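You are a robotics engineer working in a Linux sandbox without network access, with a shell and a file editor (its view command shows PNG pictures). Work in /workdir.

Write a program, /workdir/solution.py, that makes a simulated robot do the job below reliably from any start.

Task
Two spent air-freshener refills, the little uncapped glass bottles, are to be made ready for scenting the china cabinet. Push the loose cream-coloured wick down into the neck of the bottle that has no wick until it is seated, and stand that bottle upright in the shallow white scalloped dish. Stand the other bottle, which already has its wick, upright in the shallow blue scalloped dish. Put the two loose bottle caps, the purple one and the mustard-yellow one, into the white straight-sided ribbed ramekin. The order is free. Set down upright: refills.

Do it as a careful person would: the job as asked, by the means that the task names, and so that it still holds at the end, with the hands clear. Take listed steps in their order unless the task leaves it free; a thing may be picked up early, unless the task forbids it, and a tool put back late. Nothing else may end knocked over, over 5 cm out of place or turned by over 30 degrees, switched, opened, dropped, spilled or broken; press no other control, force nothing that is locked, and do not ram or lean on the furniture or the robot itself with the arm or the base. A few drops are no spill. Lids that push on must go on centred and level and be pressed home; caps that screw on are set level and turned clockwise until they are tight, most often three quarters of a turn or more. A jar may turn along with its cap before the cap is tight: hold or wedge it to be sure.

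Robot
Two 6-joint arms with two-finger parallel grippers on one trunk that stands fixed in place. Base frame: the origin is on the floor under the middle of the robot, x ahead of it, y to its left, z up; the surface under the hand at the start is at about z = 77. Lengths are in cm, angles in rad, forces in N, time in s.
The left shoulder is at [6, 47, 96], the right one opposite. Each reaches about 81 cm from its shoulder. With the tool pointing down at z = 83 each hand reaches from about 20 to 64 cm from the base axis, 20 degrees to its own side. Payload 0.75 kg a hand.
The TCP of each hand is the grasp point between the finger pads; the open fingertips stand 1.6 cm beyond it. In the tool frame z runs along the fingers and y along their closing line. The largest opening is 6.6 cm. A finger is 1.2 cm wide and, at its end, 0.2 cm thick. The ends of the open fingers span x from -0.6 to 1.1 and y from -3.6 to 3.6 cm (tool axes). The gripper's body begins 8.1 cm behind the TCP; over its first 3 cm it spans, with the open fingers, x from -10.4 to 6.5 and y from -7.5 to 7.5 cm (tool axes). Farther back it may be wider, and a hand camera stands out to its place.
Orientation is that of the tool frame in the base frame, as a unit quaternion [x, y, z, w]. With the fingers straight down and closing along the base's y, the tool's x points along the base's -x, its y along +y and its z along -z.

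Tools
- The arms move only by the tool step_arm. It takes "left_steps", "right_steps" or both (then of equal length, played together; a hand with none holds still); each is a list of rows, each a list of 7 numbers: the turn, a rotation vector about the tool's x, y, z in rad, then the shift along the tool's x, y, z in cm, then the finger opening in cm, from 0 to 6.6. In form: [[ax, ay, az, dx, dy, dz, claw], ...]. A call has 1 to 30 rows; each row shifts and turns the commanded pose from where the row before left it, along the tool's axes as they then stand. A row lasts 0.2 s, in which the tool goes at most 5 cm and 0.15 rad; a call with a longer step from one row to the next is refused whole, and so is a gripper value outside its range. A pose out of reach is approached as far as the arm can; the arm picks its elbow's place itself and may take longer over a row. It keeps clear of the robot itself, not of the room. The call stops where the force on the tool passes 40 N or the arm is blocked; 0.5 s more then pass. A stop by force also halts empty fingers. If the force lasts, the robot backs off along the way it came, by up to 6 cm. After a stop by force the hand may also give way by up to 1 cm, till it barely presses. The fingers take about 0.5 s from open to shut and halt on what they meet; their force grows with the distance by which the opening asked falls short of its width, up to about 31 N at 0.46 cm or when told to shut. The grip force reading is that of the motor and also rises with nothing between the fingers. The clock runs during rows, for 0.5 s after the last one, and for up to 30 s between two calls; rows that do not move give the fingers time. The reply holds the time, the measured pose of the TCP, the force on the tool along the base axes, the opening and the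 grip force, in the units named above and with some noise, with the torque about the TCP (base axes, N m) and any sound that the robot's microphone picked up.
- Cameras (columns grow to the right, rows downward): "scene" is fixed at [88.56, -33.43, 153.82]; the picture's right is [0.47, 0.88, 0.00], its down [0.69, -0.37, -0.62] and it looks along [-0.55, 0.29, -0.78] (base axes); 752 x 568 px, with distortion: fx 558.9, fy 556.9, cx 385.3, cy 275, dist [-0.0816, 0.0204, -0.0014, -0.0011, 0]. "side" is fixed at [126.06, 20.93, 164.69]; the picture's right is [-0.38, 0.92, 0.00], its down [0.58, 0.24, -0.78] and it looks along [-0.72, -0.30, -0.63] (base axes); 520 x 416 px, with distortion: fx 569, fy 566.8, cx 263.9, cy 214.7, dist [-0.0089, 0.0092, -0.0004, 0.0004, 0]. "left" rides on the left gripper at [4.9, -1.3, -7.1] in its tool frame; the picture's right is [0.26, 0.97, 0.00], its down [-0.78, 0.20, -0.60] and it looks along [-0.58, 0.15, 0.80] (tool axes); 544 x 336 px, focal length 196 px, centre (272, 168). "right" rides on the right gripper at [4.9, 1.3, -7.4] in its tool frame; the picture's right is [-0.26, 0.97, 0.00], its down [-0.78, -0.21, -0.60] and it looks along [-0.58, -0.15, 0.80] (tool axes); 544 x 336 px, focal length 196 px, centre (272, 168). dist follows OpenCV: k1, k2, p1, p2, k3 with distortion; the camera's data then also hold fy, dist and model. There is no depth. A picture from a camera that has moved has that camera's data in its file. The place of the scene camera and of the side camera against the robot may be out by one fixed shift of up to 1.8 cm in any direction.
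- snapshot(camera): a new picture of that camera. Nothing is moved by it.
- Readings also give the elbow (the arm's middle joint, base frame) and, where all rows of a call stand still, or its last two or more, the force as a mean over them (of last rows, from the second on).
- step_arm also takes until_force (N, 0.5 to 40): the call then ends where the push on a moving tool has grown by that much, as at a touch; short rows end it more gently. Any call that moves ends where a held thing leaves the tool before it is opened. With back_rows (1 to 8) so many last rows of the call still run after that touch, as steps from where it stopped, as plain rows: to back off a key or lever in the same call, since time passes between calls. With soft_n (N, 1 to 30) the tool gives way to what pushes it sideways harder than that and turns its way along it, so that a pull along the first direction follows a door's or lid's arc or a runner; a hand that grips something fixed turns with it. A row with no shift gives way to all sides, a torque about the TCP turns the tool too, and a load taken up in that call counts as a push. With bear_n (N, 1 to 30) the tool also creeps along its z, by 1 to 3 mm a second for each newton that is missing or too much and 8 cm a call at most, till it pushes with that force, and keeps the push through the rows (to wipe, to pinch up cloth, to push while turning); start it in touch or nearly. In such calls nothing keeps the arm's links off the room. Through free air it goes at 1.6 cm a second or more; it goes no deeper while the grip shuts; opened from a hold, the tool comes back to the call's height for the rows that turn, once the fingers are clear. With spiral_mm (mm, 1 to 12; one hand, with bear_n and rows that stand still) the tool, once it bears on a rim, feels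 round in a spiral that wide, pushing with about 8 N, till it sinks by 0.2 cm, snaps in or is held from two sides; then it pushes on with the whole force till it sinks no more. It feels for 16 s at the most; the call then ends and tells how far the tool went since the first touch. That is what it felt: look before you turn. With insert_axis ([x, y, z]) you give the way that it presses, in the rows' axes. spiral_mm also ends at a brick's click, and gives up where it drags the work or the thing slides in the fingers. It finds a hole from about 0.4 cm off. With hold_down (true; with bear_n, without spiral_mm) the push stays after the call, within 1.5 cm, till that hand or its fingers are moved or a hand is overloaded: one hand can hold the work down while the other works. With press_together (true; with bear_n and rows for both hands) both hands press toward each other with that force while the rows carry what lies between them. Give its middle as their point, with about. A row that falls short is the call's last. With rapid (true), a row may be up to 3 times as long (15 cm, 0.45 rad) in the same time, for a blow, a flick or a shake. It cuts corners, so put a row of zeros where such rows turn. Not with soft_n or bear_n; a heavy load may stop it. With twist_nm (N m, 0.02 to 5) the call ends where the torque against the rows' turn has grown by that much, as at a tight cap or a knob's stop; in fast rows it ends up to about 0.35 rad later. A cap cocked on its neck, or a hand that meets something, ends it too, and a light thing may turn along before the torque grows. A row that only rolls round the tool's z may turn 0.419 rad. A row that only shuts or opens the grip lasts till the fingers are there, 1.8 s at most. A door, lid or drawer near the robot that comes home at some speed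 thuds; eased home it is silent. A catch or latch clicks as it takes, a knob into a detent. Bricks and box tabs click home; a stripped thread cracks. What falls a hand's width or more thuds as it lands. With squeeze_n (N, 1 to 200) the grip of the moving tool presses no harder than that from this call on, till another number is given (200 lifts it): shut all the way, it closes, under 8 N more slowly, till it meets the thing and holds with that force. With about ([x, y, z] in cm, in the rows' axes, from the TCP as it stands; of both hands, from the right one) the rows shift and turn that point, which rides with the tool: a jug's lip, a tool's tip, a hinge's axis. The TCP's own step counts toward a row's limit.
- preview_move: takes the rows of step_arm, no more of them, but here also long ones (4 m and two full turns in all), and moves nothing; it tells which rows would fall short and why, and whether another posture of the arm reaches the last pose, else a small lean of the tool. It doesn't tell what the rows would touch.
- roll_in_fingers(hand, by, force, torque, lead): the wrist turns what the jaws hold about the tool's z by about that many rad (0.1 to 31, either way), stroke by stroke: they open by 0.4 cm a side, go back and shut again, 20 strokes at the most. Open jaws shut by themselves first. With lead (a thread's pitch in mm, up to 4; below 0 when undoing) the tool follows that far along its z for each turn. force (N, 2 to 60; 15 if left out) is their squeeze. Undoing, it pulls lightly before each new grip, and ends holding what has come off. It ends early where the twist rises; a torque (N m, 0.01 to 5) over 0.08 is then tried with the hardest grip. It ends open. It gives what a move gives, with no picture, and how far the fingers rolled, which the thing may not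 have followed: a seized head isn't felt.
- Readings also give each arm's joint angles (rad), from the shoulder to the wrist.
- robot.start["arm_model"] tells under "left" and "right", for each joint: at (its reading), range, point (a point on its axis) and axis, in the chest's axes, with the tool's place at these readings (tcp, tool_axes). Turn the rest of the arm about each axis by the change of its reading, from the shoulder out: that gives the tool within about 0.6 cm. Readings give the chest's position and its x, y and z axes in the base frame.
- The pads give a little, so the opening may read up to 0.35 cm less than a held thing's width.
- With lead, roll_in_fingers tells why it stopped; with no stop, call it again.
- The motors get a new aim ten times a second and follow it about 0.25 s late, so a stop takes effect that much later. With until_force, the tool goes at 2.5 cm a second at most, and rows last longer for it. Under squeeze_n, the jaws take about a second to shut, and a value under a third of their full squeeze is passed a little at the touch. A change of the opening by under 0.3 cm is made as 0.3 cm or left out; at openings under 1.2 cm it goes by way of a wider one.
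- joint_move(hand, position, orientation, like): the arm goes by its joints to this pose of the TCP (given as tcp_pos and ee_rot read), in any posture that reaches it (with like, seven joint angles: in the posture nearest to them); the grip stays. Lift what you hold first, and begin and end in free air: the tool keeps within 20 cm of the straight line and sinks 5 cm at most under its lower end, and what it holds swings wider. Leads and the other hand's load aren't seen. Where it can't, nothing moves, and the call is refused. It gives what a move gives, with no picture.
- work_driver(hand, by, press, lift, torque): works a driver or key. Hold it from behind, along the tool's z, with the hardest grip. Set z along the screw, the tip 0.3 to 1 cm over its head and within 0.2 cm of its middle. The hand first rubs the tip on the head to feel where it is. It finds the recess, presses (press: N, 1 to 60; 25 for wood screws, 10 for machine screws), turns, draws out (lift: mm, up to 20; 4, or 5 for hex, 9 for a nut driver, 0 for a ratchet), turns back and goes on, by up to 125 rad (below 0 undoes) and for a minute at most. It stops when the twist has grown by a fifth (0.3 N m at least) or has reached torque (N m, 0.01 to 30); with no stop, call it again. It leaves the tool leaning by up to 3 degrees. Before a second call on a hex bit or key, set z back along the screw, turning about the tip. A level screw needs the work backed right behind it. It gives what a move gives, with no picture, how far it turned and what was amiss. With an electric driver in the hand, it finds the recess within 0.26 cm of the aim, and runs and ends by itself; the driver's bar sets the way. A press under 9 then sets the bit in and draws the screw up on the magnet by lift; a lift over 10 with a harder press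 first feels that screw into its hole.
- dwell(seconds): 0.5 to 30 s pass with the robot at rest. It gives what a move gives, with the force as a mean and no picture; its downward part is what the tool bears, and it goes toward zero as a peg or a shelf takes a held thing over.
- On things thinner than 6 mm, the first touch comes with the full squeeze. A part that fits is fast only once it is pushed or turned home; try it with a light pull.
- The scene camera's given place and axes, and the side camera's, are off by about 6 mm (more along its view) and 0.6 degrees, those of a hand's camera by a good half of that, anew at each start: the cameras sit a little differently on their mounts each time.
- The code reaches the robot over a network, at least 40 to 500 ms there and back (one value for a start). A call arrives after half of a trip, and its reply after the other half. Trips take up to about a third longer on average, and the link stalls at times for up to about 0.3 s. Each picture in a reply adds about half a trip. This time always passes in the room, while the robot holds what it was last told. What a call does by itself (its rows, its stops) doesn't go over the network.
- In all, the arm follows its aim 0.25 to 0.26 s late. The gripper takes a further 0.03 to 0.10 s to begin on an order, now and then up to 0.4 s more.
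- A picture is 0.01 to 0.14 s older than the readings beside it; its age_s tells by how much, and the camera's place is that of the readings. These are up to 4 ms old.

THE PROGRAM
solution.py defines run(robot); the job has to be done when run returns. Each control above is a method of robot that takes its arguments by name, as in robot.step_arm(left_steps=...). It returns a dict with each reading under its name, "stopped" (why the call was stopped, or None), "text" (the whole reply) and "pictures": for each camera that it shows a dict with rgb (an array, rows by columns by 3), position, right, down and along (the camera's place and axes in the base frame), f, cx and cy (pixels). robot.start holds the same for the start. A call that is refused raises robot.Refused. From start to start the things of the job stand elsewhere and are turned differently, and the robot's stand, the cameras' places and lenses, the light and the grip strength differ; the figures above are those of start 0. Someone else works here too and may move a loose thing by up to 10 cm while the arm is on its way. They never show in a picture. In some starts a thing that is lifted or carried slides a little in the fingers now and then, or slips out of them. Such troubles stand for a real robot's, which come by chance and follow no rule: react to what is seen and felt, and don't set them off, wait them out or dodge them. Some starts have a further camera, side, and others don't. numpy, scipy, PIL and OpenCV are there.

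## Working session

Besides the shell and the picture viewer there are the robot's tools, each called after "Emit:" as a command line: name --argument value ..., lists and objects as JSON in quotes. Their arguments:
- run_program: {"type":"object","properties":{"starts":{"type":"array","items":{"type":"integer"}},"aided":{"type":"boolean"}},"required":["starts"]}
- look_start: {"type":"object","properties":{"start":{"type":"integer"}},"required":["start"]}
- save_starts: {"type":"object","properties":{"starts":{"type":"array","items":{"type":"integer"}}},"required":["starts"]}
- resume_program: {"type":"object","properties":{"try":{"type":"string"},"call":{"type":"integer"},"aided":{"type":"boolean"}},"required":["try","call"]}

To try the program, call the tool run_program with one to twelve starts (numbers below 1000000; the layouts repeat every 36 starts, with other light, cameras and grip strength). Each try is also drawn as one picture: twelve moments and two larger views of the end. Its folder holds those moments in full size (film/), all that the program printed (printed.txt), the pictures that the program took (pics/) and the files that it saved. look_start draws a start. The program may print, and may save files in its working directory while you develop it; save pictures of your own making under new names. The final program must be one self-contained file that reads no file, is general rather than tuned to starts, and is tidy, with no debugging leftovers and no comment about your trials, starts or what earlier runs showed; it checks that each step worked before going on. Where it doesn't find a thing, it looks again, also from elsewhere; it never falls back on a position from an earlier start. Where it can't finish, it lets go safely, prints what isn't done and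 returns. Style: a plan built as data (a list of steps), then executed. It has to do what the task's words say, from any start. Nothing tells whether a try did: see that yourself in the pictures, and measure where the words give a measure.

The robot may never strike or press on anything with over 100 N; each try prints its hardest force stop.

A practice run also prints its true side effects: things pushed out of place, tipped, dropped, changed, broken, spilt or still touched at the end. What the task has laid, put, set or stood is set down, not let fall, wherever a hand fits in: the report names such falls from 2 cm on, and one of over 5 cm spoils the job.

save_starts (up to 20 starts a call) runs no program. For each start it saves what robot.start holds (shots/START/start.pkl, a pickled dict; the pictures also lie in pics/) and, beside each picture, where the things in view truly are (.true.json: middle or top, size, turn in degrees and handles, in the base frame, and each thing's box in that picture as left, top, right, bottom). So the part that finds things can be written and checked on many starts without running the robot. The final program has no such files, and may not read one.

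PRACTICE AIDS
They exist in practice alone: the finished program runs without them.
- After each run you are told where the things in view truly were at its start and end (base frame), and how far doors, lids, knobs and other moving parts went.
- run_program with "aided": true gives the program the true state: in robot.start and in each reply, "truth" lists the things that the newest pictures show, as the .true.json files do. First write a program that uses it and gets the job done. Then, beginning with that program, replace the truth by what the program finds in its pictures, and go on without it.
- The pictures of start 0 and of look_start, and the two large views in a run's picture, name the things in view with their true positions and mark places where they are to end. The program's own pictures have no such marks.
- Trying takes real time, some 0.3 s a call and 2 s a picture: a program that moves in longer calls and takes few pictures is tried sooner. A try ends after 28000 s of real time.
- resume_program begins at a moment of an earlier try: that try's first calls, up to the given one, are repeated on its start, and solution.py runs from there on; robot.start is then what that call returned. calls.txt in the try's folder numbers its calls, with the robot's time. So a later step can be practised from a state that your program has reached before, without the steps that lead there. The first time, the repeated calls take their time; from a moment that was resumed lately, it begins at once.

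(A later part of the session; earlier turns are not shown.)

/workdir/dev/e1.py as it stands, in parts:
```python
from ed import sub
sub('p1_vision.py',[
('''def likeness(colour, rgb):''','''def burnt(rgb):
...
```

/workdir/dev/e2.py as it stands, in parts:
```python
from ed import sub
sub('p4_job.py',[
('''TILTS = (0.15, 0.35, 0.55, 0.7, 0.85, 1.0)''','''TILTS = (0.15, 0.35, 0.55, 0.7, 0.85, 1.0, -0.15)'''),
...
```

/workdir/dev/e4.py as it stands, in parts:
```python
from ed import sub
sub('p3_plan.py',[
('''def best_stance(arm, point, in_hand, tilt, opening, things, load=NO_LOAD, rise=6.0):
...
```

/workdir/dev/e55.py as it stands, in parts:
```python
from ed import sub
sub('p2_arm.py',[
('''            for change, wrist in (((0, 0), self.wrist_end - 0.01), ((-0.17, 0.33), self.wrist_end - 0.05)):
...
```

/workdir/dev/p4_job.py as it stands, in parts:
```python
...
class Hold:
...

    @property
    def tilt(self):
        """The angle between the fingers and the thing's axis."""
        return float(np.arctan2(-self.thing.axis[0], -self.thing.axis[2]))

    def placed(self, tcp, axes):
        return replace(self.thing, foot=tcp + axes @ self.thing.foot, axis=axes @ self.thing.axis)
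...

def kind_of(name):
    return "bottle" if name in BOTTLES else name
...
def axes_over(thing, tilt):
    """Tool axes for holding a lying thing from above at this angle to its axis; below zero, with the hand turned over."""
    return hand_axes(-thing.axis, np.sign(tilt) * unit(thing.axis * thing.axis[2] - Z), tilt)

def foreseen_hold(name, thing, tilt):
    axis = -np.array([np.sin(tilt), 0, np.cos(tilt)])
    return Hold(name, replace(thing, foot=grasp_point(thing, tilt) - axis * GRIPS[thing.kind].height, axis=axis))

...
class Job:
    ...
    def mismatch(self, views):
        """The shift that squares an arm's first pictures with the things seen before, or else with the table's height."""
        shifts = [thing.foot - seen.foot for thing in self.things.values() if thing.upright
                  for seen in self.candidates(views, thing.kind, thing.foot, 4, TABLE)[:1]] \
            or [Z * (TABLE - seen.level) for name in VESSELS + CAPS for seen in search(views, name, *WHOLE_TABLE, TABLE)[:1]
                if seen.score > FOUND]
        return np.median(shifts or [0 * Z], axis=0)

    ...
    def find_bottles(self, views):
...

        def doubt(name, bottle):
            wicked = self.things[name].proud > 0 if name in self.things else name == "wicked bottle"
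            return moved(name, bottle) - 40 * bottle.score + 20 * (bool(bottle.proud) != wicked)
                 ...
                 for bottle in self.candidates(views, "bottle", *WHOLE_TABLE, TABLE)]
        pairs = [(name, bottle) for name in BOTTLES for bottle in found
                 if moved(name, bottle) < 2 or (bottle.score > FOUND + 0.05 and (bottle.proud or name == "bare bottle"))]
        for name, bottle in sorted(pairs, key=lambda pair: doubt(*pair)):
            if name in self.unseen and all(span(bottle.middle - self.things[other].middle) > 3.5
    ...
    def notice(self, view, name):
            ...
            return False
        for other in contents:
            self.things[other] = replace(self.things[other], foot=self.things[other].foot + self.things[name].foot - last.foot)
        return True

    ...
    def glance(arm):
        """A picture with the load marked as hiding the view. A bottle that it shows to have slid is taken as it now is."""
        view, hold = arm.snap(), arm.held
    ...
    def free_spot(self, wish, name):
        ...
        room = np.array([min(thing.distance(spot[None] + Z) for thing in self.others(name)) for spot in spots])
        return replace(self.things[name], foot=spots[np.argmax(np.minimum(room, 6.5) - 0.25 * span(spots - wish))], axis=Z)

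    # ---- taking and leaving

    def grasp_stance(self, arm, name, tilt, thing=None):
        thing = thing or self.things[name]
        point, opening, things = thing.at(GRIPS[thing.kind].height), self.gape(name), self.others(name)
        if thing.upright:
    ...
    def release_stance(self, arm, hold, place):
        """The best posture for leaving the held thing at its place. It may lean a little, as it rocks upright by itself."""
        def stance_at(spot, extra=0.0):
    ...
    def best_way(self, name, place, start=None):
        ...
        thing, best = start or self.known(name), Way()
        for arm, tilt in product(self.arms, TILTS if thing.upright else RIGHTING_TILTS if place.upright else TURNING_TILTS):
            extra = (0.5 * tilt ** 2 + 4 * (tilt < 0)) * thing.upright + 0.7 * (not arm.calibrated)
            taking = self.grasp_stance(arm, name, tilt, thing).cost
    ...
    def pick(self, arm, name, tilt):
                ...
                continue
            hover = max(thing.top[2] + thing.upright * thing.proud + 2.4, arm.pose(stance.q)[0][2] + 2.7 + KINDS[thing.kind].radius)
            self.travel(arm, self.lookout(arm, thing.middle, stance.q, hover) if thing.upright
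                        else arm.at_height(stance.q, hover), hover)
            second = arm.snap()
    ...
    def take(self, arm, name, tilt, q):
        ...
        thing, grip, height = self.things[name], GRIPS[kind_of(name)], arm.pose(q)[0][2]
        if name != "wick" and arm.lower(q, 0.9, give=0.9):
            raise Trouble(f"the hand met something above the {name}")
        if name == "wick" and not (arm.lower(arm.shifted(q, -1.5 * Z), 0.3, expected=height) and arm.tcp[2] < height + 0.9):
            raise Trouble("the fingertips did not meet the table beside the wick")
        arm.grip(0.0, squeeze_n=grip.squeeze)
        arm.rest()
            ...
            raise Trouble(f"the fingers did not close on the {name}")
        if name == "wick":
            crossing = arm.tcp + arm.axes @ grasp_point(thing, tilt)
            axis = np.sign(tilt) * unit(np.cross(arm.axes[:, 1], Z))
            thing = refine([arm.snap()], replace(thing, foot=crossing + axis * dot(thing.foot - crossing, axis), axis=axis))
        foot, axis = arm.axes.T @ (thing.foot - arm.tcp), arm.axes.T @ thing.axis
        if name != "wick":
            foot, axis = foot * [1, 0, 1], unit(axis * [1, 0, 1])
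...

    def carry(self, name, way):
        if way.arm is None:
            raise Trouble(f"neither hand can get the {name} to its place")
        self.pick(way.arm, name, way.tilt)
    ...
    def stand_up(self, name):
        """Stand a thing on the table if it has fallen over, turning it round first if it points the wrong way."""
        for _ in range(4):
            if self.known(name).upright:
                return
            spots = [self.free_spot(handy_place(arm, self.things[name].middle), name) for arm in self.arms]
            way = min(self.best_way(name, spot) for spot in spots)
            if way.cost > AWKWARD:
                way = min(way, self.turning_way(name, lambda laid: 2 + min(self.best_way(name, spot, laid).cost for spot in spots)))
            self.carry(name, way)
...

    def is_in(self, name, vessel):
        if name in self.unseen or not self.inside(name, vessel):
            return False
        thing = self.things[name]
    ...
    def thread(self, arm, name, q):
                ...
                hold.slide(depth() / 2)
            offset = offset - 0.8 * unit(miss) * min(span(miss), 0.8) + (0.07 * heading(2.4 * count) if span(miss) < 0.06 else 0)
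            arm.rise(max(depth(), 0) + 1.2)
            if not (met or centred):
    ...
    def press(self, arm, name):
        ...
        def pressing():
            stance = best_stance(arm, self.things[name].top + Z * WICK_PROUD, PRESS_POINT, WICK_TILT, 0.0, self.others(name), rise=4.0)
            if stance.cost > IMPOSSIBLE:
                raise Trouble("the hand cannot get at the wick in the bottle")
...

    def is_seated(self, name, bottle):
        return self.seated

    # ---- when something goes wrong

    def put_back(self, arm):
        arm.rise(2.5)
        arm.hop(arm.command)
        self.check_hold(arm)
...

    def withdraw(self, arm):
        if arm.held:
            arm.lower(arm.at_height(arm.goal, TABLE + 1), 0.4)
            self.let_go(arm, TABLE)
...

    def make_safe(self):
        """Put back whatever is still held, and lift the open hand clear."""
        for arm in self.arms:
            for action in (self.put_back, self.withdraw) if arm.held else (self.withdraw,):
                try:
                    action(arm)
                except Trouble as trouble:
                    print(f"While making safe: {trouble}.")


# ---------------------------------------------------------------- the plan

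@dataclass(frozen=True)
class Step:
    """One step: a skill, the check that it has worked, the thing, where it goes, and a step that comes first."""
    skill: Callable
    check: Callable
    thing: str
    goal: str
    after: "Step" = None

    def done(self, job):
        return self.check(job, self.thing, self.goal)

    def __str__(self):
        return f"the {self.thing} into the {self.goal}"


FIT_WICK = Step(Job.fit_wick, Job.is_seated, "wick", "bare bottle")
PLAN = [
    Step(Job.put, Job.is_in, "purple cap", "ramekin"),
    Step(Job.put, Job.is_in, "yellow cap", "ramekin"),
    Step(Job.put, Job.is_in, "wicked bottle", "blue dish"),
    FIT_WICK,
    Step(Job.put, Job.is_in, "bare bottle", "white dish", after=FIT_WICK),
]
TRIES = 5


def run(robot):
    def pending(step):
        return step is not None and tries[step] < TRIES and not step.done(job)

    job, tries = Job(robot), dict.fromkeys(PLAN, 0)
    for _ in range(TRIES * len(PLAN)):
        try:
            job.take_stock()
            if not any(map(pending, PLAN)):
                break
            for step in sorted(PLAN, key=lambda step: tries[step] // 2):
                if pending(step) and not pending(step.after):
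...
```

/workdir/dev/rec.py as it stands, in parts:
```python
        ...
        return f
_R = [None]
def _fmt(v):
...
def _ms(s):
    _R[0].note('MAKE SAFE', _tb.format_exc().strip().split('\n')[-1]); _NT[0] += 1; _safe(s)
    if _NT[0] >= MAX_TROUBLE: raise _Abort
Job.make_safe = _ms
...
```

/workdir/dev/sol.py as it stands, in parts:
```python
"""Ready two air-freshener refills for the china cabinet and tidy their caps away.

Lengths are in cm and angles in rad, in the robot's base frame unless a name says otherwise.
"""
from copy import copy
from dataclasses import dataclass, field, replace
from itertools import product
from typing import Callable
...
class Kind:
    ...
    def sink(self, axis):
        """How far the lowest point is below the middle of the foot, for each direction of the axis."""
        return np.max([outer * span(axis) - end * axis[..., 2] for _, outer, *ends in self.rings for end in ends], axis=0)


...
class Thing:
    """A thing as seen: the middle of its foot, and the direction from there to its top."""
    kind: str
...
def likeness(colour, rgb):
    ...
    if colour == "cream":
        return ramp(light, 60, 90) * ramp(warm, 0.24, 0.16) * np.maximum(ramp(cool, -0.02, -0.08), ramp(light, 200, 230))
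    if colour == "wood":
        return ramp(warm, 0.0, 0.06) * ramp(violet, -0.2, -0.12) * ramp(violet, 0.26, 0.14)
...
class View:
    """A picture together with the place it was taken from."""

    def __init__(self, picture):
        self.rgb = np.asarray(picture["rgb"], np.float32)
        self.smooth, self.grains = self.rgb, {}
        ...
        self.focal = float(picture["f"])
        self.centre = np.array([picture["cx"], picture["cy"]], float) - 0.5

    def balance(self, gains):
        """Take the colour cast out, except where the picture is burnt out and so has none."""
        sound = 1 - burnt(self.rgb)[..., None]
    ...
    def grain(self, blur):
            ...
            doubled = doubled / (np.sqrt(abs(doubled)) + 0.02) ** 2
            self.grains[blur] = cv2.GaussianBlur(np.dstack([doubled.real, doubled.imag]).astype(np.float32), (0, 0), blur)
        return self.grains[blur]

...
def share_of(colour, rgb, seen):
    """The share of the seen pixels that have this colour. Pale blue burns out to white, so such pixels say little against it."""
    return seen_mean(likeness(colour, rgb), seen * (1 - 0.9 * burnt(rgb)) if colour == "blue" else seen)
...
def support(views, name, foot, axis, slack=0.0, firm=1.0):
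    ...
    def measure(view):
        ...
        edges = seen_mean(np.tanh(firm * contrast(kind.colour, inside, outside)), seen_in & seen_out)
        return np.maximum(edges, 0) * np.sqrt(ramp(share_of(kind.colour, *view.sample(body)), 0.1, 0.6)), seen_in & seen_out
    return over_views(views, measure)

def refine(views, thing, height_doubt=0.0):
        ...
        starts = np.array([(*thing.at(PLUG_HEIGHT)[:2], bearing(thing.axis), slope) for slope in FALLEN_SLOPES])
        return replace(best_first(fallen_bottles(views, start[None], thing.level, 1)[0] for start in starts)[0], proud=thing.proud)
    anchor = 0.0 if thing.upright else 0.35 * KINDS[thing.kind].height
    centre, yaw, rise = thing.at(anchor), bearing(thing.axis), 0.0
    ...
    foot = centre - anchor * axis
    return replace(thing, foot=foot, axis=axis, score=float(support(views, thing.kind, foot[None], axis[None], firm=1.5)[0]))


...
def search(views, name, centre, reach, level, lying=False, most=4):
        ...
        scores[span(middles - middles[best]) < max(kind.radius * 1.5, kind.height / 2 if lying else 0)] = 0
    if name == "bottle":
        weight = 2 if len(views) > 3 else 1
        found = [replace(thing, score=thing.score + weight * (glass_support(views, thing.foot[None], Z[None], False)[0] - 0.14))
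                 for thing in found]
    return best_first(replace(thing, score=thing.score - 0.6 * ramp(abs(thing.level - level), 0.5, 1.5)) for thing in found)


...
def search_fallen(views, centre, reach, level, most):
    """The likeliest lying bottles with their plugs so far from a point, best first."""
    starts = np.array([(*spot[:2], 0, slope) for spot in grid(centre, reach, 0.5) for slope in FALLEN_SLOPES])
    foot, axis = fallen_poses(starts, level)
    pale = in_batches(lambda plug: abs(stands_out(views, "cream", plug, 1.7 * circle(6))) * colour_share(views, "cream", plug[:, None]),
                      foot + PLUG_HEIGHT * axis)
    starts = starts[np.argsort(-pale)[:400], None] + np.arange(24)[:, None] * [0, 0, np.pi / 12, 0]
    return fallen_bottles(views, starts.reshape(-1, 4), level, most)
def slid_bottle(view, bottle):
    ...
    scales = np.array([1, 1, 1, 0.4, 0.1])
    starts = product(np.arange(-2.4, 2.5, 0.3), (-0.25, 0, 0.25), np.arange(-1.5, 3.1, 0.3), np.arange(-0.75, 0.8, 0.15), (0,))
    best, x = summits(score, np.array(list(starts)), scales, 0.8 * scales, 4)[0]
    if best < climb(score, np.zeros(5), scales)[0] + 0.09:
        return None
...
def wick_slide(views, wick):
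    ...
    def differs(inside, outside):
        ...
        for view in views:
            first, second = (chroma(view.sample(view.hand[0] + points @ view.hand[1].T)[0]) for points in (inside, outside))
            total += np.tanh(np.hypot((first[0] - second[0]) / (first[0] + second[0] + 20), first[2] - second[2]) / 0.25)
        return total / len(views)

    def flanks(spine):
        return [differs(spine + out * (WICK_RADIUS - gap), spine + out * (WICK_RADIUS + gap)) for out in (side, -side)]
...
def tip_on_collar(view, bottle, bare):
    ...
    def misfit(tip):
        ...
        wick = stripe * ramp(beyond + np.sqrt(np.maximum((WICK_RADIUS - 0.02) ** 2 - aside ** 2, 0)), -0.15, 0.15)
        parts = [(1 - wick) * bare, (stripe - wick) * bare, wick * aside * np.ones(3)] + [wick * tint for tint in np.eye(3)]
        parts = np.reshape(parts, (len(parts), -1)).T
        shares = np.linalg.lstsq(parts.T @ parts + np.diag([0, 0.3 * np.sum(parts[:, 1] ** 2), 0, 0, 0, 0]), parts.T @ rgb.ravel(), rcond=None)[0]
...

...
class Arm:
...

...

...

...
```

```bash
cd /workdir/dev; cat > e3.py <<'EOF'
from ed import sub
sub('p1_vision.py',[
('''"""Ready two air-freshener refills for the china cabinet and tidy their caps away.

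Lengths''','''"""Ready two air-freshener refills for the china cabinet and tidy their caps away.

The hand cameras look the table over, and the same pictures calibrate the arms. Things are found by fitting
their outlines to the pictures, and are looked at again before and after each move. The steps are listed in PLAN,
at the end of the file.

Lengths'''),
('''        return np.max([outer * span(axis) - end * axis[..., 2] for _, outer, *ends in self.rings for end in ends], axis=0)
''','''        depths = [outer * span(axis) - end * axis[..., 2] for _, outer, *ends in self.rings for end in ends]
        return np.max(depths, axis=0)
'''),
('''    """A thing as seen: the middle of its foot, and the direction from there to its top."""''',
 '''    """A thing as seen: the middle of its foot, the way to its top, how clearly it showed, how far a wick juts out."""'''),
('''        return ramp(light, 60, 90) * ramp(warm, 0.24, 0.16) * np.maximum(ramp(cool, -0.02, -0.08), ramp(light, 200, 230))
''','''        yellowish = np.maximum(ramp(cool, -0.02, -0.08), ramp(light, 200, 230))
        return ramp(light, 60, 90) * ramp(warm, 0.24, 0.16) * yellowish
'''),
('''    """A picture together with the place it was taken from."""

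    def __init__(self, picture):
''','''    """A picture of a hand's camera, with the place it was taken from and the pose of that hand."""

    def __init__(self, picture, joints, hand):
'''),
('''        self.centre = np.array([picture["cx"], picture["cy"]], float) - 0.5
''','''        self.centre = np.array([picture["cx"], picture["cy"]], float) - 0.5
        self.joints, self.hand = joints, hand
        self.on_hand = hand[1].T @ (self.position - hand[0]), hand[1].T @ self.axes
'''),
('''            self.grains[blur] = cv2.GaussianBlur(np.dstack([doubled.real, doubled.imag]).astype(np.float32), (0, 0), blur)
''','''            planes = np.dstack([doubled.real, doubled.imag]).astype(np.float32)
            self.grains[blur] = cv2.GaussianBlur(planes, (0, 0), blur)
'''),
('''    """The share of the seen pixels that have this colour. Pale blue burns out to white, so such pixels say little against it."""''',
 '''    """The share of the seen pixels that have this colour. Burnt-out ones say little against pale blue."""'''),
('''        return np.maximum(edges, 0) * np.sqrt(ramp(share_of(kind.colour, *view.sample(body)), 0.1, 0.6)), seen_in & seen_out
''','''        coloured = np.sqrt(ramp(share_of(kind.colour, *view.sample(body)), 0.1, 0.6))
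        return np.maximum(edges, 0) * coloured, seen_in & seen_out
'''),
('''        return replace(best_first(fallen_bottles(views, start[None], thing.level, 1)[0] for start in starts)[0], proud=thing.proud)
''','''        fits = best_first(fallen_bottles(views, start[None], thing.level, 1)[0] for start in starts)
        return replace(fits[0], proud=thing.proud)
'''),
('''    return replace(thing, foot=foot, axis=axis, score=float(support(views, thing.kind, foot[None], axis[None], firm=1.5)[0]))
''','''    score = float(support(views, thing.kind, foot[None], axis[None], firm=1.5)[0])
    return replace(thing, foot=foot, axis=axis, score=score)
'''),
('''    if name == "bottle":
        weight = 2 if len(views) > 3 else 1
        found = [replace(thing, score=thing.score + weight * (glass_support(views, thing.foot[None], Z[None], False)[0] - 0.14))
                 for thing in found]
    return best_first(replace(thing, score=thing.score - 0.6 * ramp(abs(thing.level - level), 0.5, 1.5)) for thing in found)
''','''    for thing in found:
        if name == "bottle":
            glass = glass_support(views, thing.foot[None], Z[None], False)[0]
            thing.score += (2 if len(views) > 3 else 1) * (glass - 0.14)
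        thing.score -= 0.6 * ramp(abs(thing.level - level), 0.5, 1.5)
    return best_first(found)
'''),
('''        return 0.8 * glass_support(views, foot, axis, False, slack) + 0.4 * glass_support(views, foot, axis, True, slack) \\
            + 0.3 * abs(over_views(views, plug)) - 0.2 * abs(x[:, 3:] - FALLEN_SLOPES).min(1)
''','''        bare, wicked = (glass_support(views, foot, axis, wick, slack) for wick in (False, True))
        unrest = abs(x[:, 3:] - FALLEN_SLOPES).min(1)
        return 0.8 * bare + 0.4 * wicked + 0.3 * abs(over_views(views, plug)) - 0.2 * unrest
'''),
('''    starts = np.array([(*spot[:2], 0, slope) for spot''','''    def paleness(plug):
        return abs(stands_out(views, "cream", plug, 1.7 * circle(6))) * colour_share(views, "cream", plug[:, None])

    starts = np.array([(*spot[:2], 0, slope) for spot'''),
('''    pale = in_batches(lambda plug: abs(stands_out(views, "cream", plug, 1.7 * circle(6))) * colour_share(views, "cream", plug[:, None]),
                      foot + PLUG_HEIGHT * axis)
''','''    pale = in_batches(paleness, foot + PLUG_HEIGHT * axis)
'''),
('''    starts = product(np.arange(-2.4, 2.5, 0.3), (-0.25, 0, 0.25), np.arange(-1.5, 3.1, 0.3), np.arange(-0.75, 0.8, 0.15), (0,))
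''','''    starts = product(np.arange(-2.4, 2.5, 0.3), (-0.25, 0, 0.25), np.arange(-1.5, 3.1, 0.3),
                     np.arange(-0.75, 0.8, 0.15), (0,))
'''),
('''            first, second = (chroma(view.sample(view.hand[0] + points @ view.hand[1].T)[0]) for points in (inside, outside))
            total += np.tanh(np.hypot((first[0] - second[0]) / (first[0] + second[0] + 20), first[2] - second[2]) / 0.25)
''','''            first, second = (chroma(view.sample(view.hand[0] + points @ view.hand[1].T)[0])
                             for points in (inside, outside))
            lighter = (first[0] - second[0]) / (first[0] + second[0] + 20)
            total += np.tanh(np.hypot(lighter, first[2] - second[2]) / 0.25)
'''),
('''        parts = [(1 - wick) * bare, (stripe - wick) * bare, wick * aside * np.ones(3)] + [wick * tint for tint in np.eye(3)]
        parts = np.reshape(parts, (len(parts), -1)).T
        shares = np.linalg.lstsq(parts.T @ parts + np.diag([0, 0.3 * np.sum(parts[:, 1] ** 2), 0, 0, 0, 0]), parts.T @ rgb.ravel(), rcond=None)[0]
''','''        parts = [(1 - wick) * bare, (stripe - wick) * bare, wick * aside * np.ones(3), wick * X, wick * Y, wick * Z]
        parts = np.reshape(parts, (len(parts), -1)).T
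        faint_mirror = np.diag([0, 0.3 * np.sum(parts[:, 1] ** 2), 0, 0, 0, 0])
        shares = np.linalg.lstsq(parts.T @ parts + faint_mirror, parts.T @ rgb.ravel(), rcond=None)[0]
'''),
])
sub('p2_arm.py',[
('''    @property
    def force(self):
        return np.array(self.reading[f"{self.side}_ft_force"])

    def pose(self, q):
''','''    def pose(self, q):
        """The TCP and the tool's axes for these joint angles."""
'''),
('''    def order(self, control, **arguments):
''','''    def order(self, control, **arguments):
        """Call one of the robot's moves; one that is refused, stopped or falls short is trouble."""
'''),
('''    def hop(self, command):
''','''    def hop(self, command):
        """Go to a command by the joints rather than by rows."""
'''),
('''        """An elbow that is beyond straight bends on the wrong way, unless the wrist is too near its end to allow that."""''',
 '''        """An elbow that is beyond straight bends on the wrong way, unless the wrist is too near its end for that."""'''),
('''        Sticking joints hold it up a little too, so above the height where a touch is expected it takes more to count.
''','''        Sticking joints hold it up a little too, so above the height where a touch is expected it takes more to count.
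'''),
('''        view = View(picture)
        tcp, axes = self.pose(self.read_joints)
        view.joints = self.read_joints
        view.on_hand = axes.T @ (view.position + self.displaced - tcp), axes.T @ view.axes
''','''        tcp, axes = self.pose(self.read_joints)
        view = View(picture, self.read_joints, (tcp - self.displaced, axes))
'''),
('''    def place(self, view):
''','''    def place(self, view):
        """Correct a picture's place and colours by what calibration has found."""
'''),
('''    spots, looks = cv2.SIFT_create(contrastThreshold=0.02, enable_precise_upscale=True).detectAndCompute(grey, 1 - view.hidden)
''','''    sift = cv2.SIFT_create(contrastThreshold=0.02, enable_precise_upscale=True)
    spots, looks = sift.detectAndCompute(grey, 1 - view.hidden)
'''),
])
sub('p3_plan.py',[
('''    wrist = 20 * ramp(abs(q[4]), 0.33, 0.25) + ramp(abs(q[4]), 0.9, 0.3) ** 2 + 2 * max(q[4] < 0, ramp(abs(q[3]), 1.8, 2.3))
    return wrist + 4 * ramp(q[2], 1.05, 0.5) ** 2 + ramp(q[2], 2.7, 2.95)
''','''    straight = 20 * ramp(abs(q[4]), 0.33, 0.25) + ramp(abs(q[4]), 0.9, 0.3) ** 2
    twisted = 2 * max(q[4] < 0, ramp(abs(q[3]), 1.8, 2.3))
    return straight + twisted + 4 * ramp(q[2], 1.05, 0.5) ** 2 + ramp(q[2], 2.7, 2.95)
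'''),
('''def rate(arm, tcp, axes, opening, things, load, rise):
''','''def rate(arm, tcp, axes, opening, things, load, rise):
    """The stance for a pose that is reached from so far above."""
'''),
])
sub('p4_job.py',[
('''    """Tool axes for holding a lying thing from above at this angle to its axis; below zero, with the hand turned over."""''',
 '''    """Tool axes for taking a lying thing at this angle to its axis; below zero, with the hand turned over."""'''),
('''def foreseen_hold(name, thing, tilt):
''','''def foreseen_hold(name, thing, tilt):
    """How a thing will sit in the hand if it is taken with this tilt."""
'''),
('''        """The shift that squares an arm's first pictures with the things seen before, or else with the table's height."""
        shifts = [thing.foot - seen.foot for thing in self.things.values() if thing.upright
                  for seen in self.candidates(views, thing.kind, thing.foot, 4, TABLE)[:1]] \\
            or [Z * (TABLE - seen.level) for name in VESSELS + CAPS for seen in search(views, name, *WHOLE_TABLE, TABLE)[:1]
                if seen.score > FOUND]
''','''        """The shift that squares an arm's first pictures with the things seen before, or else with the table."""
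        shifts = [thing.foot - seen.foot for thing in self.things.values() if thing.upright
                  for seen in self.candidates(views, thing.kind, thing.foot, 4, TABLE)[:1]]
        if not shifts:
            shifts = [Z * (TABLE - seen.level) for name in VESSELS + CAPS
                      for seen in search(views, name, *WHOLE_TABLE, TABLE)[:1] if seen.score > FOUND]
'''),
('''        def doubt(name, bottle):
''','''        def may_be(name, bottle):
            return moved(name, bottle) < 2 or (bottle.score > FOUND + 0.05 and (bottle.proud or name == "bare bottle"))

        def doubt(name, bottle):
'''),
('''        pairs = [(name, bottle) for name in BOTTLES for bottle in found
                 if moved(name, bottle) < 2 or (bottle.score > FOUND + 0.05 and (bottle.proud or name == "bare bottle"))]
''','''        pairs = [(name, bottle) for name in BOTTLES for bottle in found if may_be(name, bottle)]
'''),
('''        for other in contents:
            self.things[other] = replace(self.things[other], foot=self.things[other].foot + self.things[name].foot - last.foot)
''','''        shift = self.things[name].foot - last.foot
        for other in contents:
            self.things[other] = replace(self.things[other], foot=self.things[other].foot + shift)
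'''),
('''        """A picture with the load marked as hiding the view. A bottle that it shows to have slid is taken as it now is."""''',
 '''        """A picture with the load marked as hiding the view. A bottle seen to have slid is taken as it now is."""'''),
('''        return replace(self.things[name], foot=spots[np.argmax(np.minimum(room, 6.5) - 0.25 * span(spots - wish))], axis=Z)
''','''        best = np.argmax(np.minimum(room, 6.5) - 0.25 * span(spots - wish))
        return replace(self.things[name], foot=spots[best], axis=Z)
'''),
('''    def grasp_stance(self, arm, name, tilt, thing=None):
''','''    def grasp_stance(self, arm, name, tilt, thing=None):
        """The best posture for taking a thing, where it is or else as given."""
'''),
('''        """The best posture for leaving the held thing at its place. It may lean a little, as it rocks upright by itself."""''',
 '''        """The best posture for leaving the held thing at its place. It may lean a little, as it rocks upright."""'''),
('''        for arm, tilt in product(self.arms, TILTS if thing.upright else RIGHTING_TILTS if place.upright else TURNING_TILTS):
''','''        tilts = TILTS if thing.upright else RIGHTING_TILTS if place.upright else TURNING_TILTS
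        for arm, tilt in product(self.arms, tilts):
'''),
('''            hover = max(thing.top[2] + thing.upright * thing.proud + 2.4, arm.pose(stance.q)[0][2] + 2.7 + KINDS[thing.kind].radius)
''','''            hover = max(thing.top[2] + thing.upright * thing.proud + 2.4,
                        arm.pose(stance.q)[0][2] + 2.7 + KINDS[thing.kind].radius)
'''),
('''        if name != "wick" and arm.lower(q, 0.9, give=0.9):
            raise Trouble(f"the hand met something above the {name}")
        if name == "wick" and not (arm.lower(arm.shifted(q, -1.5 * Z), 0.3, expected=height) and arm.tcp[2] < height + 0.9):
            raise Trouble("the fingertips did not meet the table beside the wick")
''','''        if name == "wick":
            if not arm.lower(arm.shifted(q, -1.5 * Z), 0.3, expected=height) or arm.tcp[2] > height + 0.9:
                raise Trouble("the fingertips did not meet the table beside the wick")
        elif arm.lower(q, 0.9, give=0.9):
            raise Trouble(f"the hand met something above the {name}")
'''),
('''            thing = refine([arm.snap()], replace(thing, foot=crossing + axis * dot(thing.foot - crossing, axis), axis=axis))
''','''            squared = replace(thing, foot=crossing + axis * dot(thing.foot - crossing, axis), axis=axis)
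            thing = refine([arm.snap()], squared)
'''),
('''    def carry(self, name, way):
''','''    def carry(self, name, way):
        """Take a thing to a place, and look at it there."""
'''),
('''        """Stand a thing on the table if it has fallen over, turning it round first if it points the wrong way."""
''','''        """Stand a thing on the table if it has fallen over, turning it round first if it points the wrong way."""
        def onward(laid):
            return 2 + min(self.best_way(name, spot, laid).cost for spot in spots)

'''),
('''self.turning_way(name, lambda laid: 2 + min(self.best_way(name, spot, laid).cost for spot in spots)))''','''self.turning_way(name, onward))'''),
('''    def is_in(self, name, vessel):
''','''    def is_in(self, name, vessel):
        """Whether a thing was last seen in the vessel; in a dish it has to stand upright near the middle."""
'''),
('''            offset = offset - 0.8 * unit(miss) * min(span(miss), 0.8) + (0.07 * heading(2.4 * count) if span(miss) < 0.06 else 0)
''','''            nudge = 0.07 * heading(2.4 * count) * (span(miss) < 0.06)
            offset = offset - 0.8 * unit(miss) * min(span(miss), 0.8) + nudge
'''),
('''            stance = best_stance(arm, self.things[name].top + Z * WICK_PROUD, PRESS_POINT, WICK_TILT, 0.0, self.others(name), rise=4.0)
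''','''            end = self.things[name].top + Z * WICK_PROUD
            stance = best_stance(arm, end, PRESS_POINT, WICK_TILT, 0.0, self.others(name), rise=4.0)
'''),
('''    def is_seated(self, name, bottle):
        return self.seated
''','''    def is_seated(self, _wick, _bottle):
        """Whether the wick has been heard to snap into its seat."""
        return self.seated
'''),
('''    def put_back(self, arm):
''','''    def put_back(self, arm):
        """Set the held thing down where it was taken from."""
'''),
('''    def withdraw(self, arm):
''','''    def withdraw(self, arm):
        """Set down on the spot what is still held, loosen the fingers and rise."""
'''),
('''    def make_safe(self):
        """Put back whatever is still held, and lift the open hand clear."""
        for arm in self.arms:
            for action in (self.put_back, self.withdraw) if arm.held else (self.withdraw,):
                try:
                    action(arm)
                except Trouble as trouble:
                    print(f"While making safe: {trouble}.")
''','''    def make_safe(self):
        """Put back whatever is still held, and lift the open hand clear."""
        for arm in self.arms:
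            if arm.held:
                attempt(self.put_back, arm)
            attempt(self.withdraw, arm)
'''),
])
sub('p4_job.py',[
('''def kind_of(name):''','''def attempt(action, *arguments):
    """Tells whether an action ran through. Whatever stops it is printed, so that the hands can still be made safe."""
    try:
        action(*arguments)
    except Exception as fault:
        print(f"{type(fault).__name__}: {fault}.")
        return False
    return True


def kind_of(name):'''),
])
s=open('p4_job.py').read()
s=s[:s.index('# ---------------------------------------------------------------- the plan')]+'''# ---------------------------------------------------------------- the plan

@dataclass(frozen=True)
class Step:
    """One step: its words, a skill, the check that it has worked, the thing, where it goes, and an earlier step."""
    words: str
    skill: Callable
    check: Callable
    thing: str
    goal: str
    after: "Step" = None

    def done(self, job):
        return self.check(job, self.thing, self.goal)

    def execute(self, job):
        self.skill(job, self.thing, self.goal)
        if not self.done(job):
            raise Trouble(f"failed to {self.words}")


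SEAT_WICK = Step("seat the loose wick in the bare bottle", Job.fit_wick, Job.is_seated, "wick", "bare bottle")
PLAN = [
    Step("put the purple cap into the ramekin", Job.put, Job.is_in, "purple cap", "ramekin"),
    Step("put the yellow cap into the ramekin", Job.put, Job.is_in, "yellow cap", "ramekin"),
    Step("stand the bottle that had its wick in the blue dish", Job.put, Job.is_in, "wicked bottle", "blue dish"),
    SEAT_WICK,
    Step("stand the other bottle in the white dish", Job.put, Job.is_in, "bare bottle", "white dish", after=SEAT_WICK),
]
TRIES = 5


def run(robot):
    """Work through the plan until a fresh look at the whole table leaves nothing to do, or the tries are used up."""
    def pending(step):
        return step is not None and tries[step] < TRIES and not step.done(job)

    def work():
        for step in sorted(PLAN, key=lambda step: tries[step] // 2):
            if pending(step) and not pending(step.after):
                tries[step] += 1
                step.execute(job)

    job, tries = Job(robot), dict.fromkeys(PLAN, 0)
    for _ in range(TRIES * len(PLAN)):
        looked = attempt(job.take_stock)
        if looked and not any(map(pending, PLAN)):
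            break
        if not (looked and attempt(work)):
            job.make_safe()
    for arm in job.arms:
        attempt(job.park, arm)
    for step in PLAN:
        print(f"{'Done' if step.done(job) else 'NOT DONE'}: {step.words}.")
'''
open('p4_job.py','w').write(s)
sub('rec.py',[("_R = [None]","Arm.force = property(lambda s: np.array(s.reading[s.side + '_ft_force']))\n_attempt = attempt\ndef attempt(action, *a):\n    def f(*a):\n        try: action(*a)\n        except Exception: _R[0].note('FAULT', ' | '.join(_tb.format_exc().strip().split('\\n')[-5:])); raise\n    return _attempt(f, *a)\n_R = [None]"),
("_R[0].note('MAKE SAFE', _tb.format_exc().strip().split('\\n')[-1])","_R[0].note('MAKE SAFE')")])
EOF
python e3.py; cat p1_vision.py p2_arm.py p3_plan.py p4_job.py > sol.py; python lint.py sol.py; cat build.sh
cat > t56.py <<'EOF'
"""replay a logged run through the present code and compare the commands"""
import sol as S
from replay import *
class Cmp(Replay):
    worst=0
    def __getattr__(s,n):
        f=Replay.__getattr__(s,n)
        def g(**kw):
            old=s.log[s.i][1] if s.i<len(s.log) else {}
            for k in kw:
                if k in old and not isinstance(kw[k],str):
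                    if np.shape(kw[k])!=np.shape(old[k]): print('shape differs at',s.i); raise End
                    d=abs(np.array(kw[k],float)-np.array(old[k],float)).max()
                    if d>s.worst+1e-6: s.worst=d; print('differs at',s.i,d)
            return f(**kw)
        return g
for run in sys.argv[1:]:
    R=Cmp(run)
    try: S.run(R)
    except End as e: print('end',e)
    print(run,R.i,len(R.log),R.worst)
EOF
(timeout 560 python t56.py 036_start117 036_start53 > /tmp/r0.txt 2>&1 & timeout 560 python t56.py 036_start131 036_start48 > /tmp/r1.txt 2>&1; wait); cat /tmp/r0.txt /tmp/r1.txt
```

```text
unused local is_seated _wick
unused local is_seated _bottle
#!/bin/bash
cd /workdir/dev; cat "$@" > ../solution.py; python -m py_compile ../solution.py && wc -l ../solution.py
Done: put the purple cap into the ramekin.
Done: put the yellow cap into the ramekin.
Done: stand the bottle that had its wick in the blue dish.
Done: seat the loose wick in the bare bottle.
Done: stand the other bottle in the white dish.
036_start117 407 407 0
Done: put the purple cap into the ramekin.
Done: put the yellow cap into the ramekin.
Done: stand the bottle that had its wick in the blue dish.
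Done: seat the loose wick in the bare bottle.
Done: stand the other bottle in the white dish.
036_start53 462 462 0
Done: put the purple cap into the ramekin.
Done: put the yellow cap into the ramekin.
Done: stand the bottle that had its wick in the blue dish.
Done: seat the loose wick in the bare bottle.
Done: stand the other bottle in the white dish.
036_start131 531 531 0
Done: put the purple cap into the ramekin.
Done: put the yellow cap into the ramekin.
Done: stand the bottle that had its wick in the blue dish.
Done: seat the loose wick in the bare bottle.
Done: stand the other bottle in the white dish.
036_start48 598 598 0
```

```bash
cd /workdir/dev; ./build.sh p1_vision.py p2_arm.py p3_plan.py p4_job.py; cp ../solution.py final_a.py; grep -n "truth\|open(\|pickle\|print(" ../solution.py
```

```text
1868 ../solution.py
1155:        print(f"{type(fault).__name__}: {fault}.")
1868:        print(f"{'Done' if step.done(job) else 'NOT DONE'}: {step.words}.")
```

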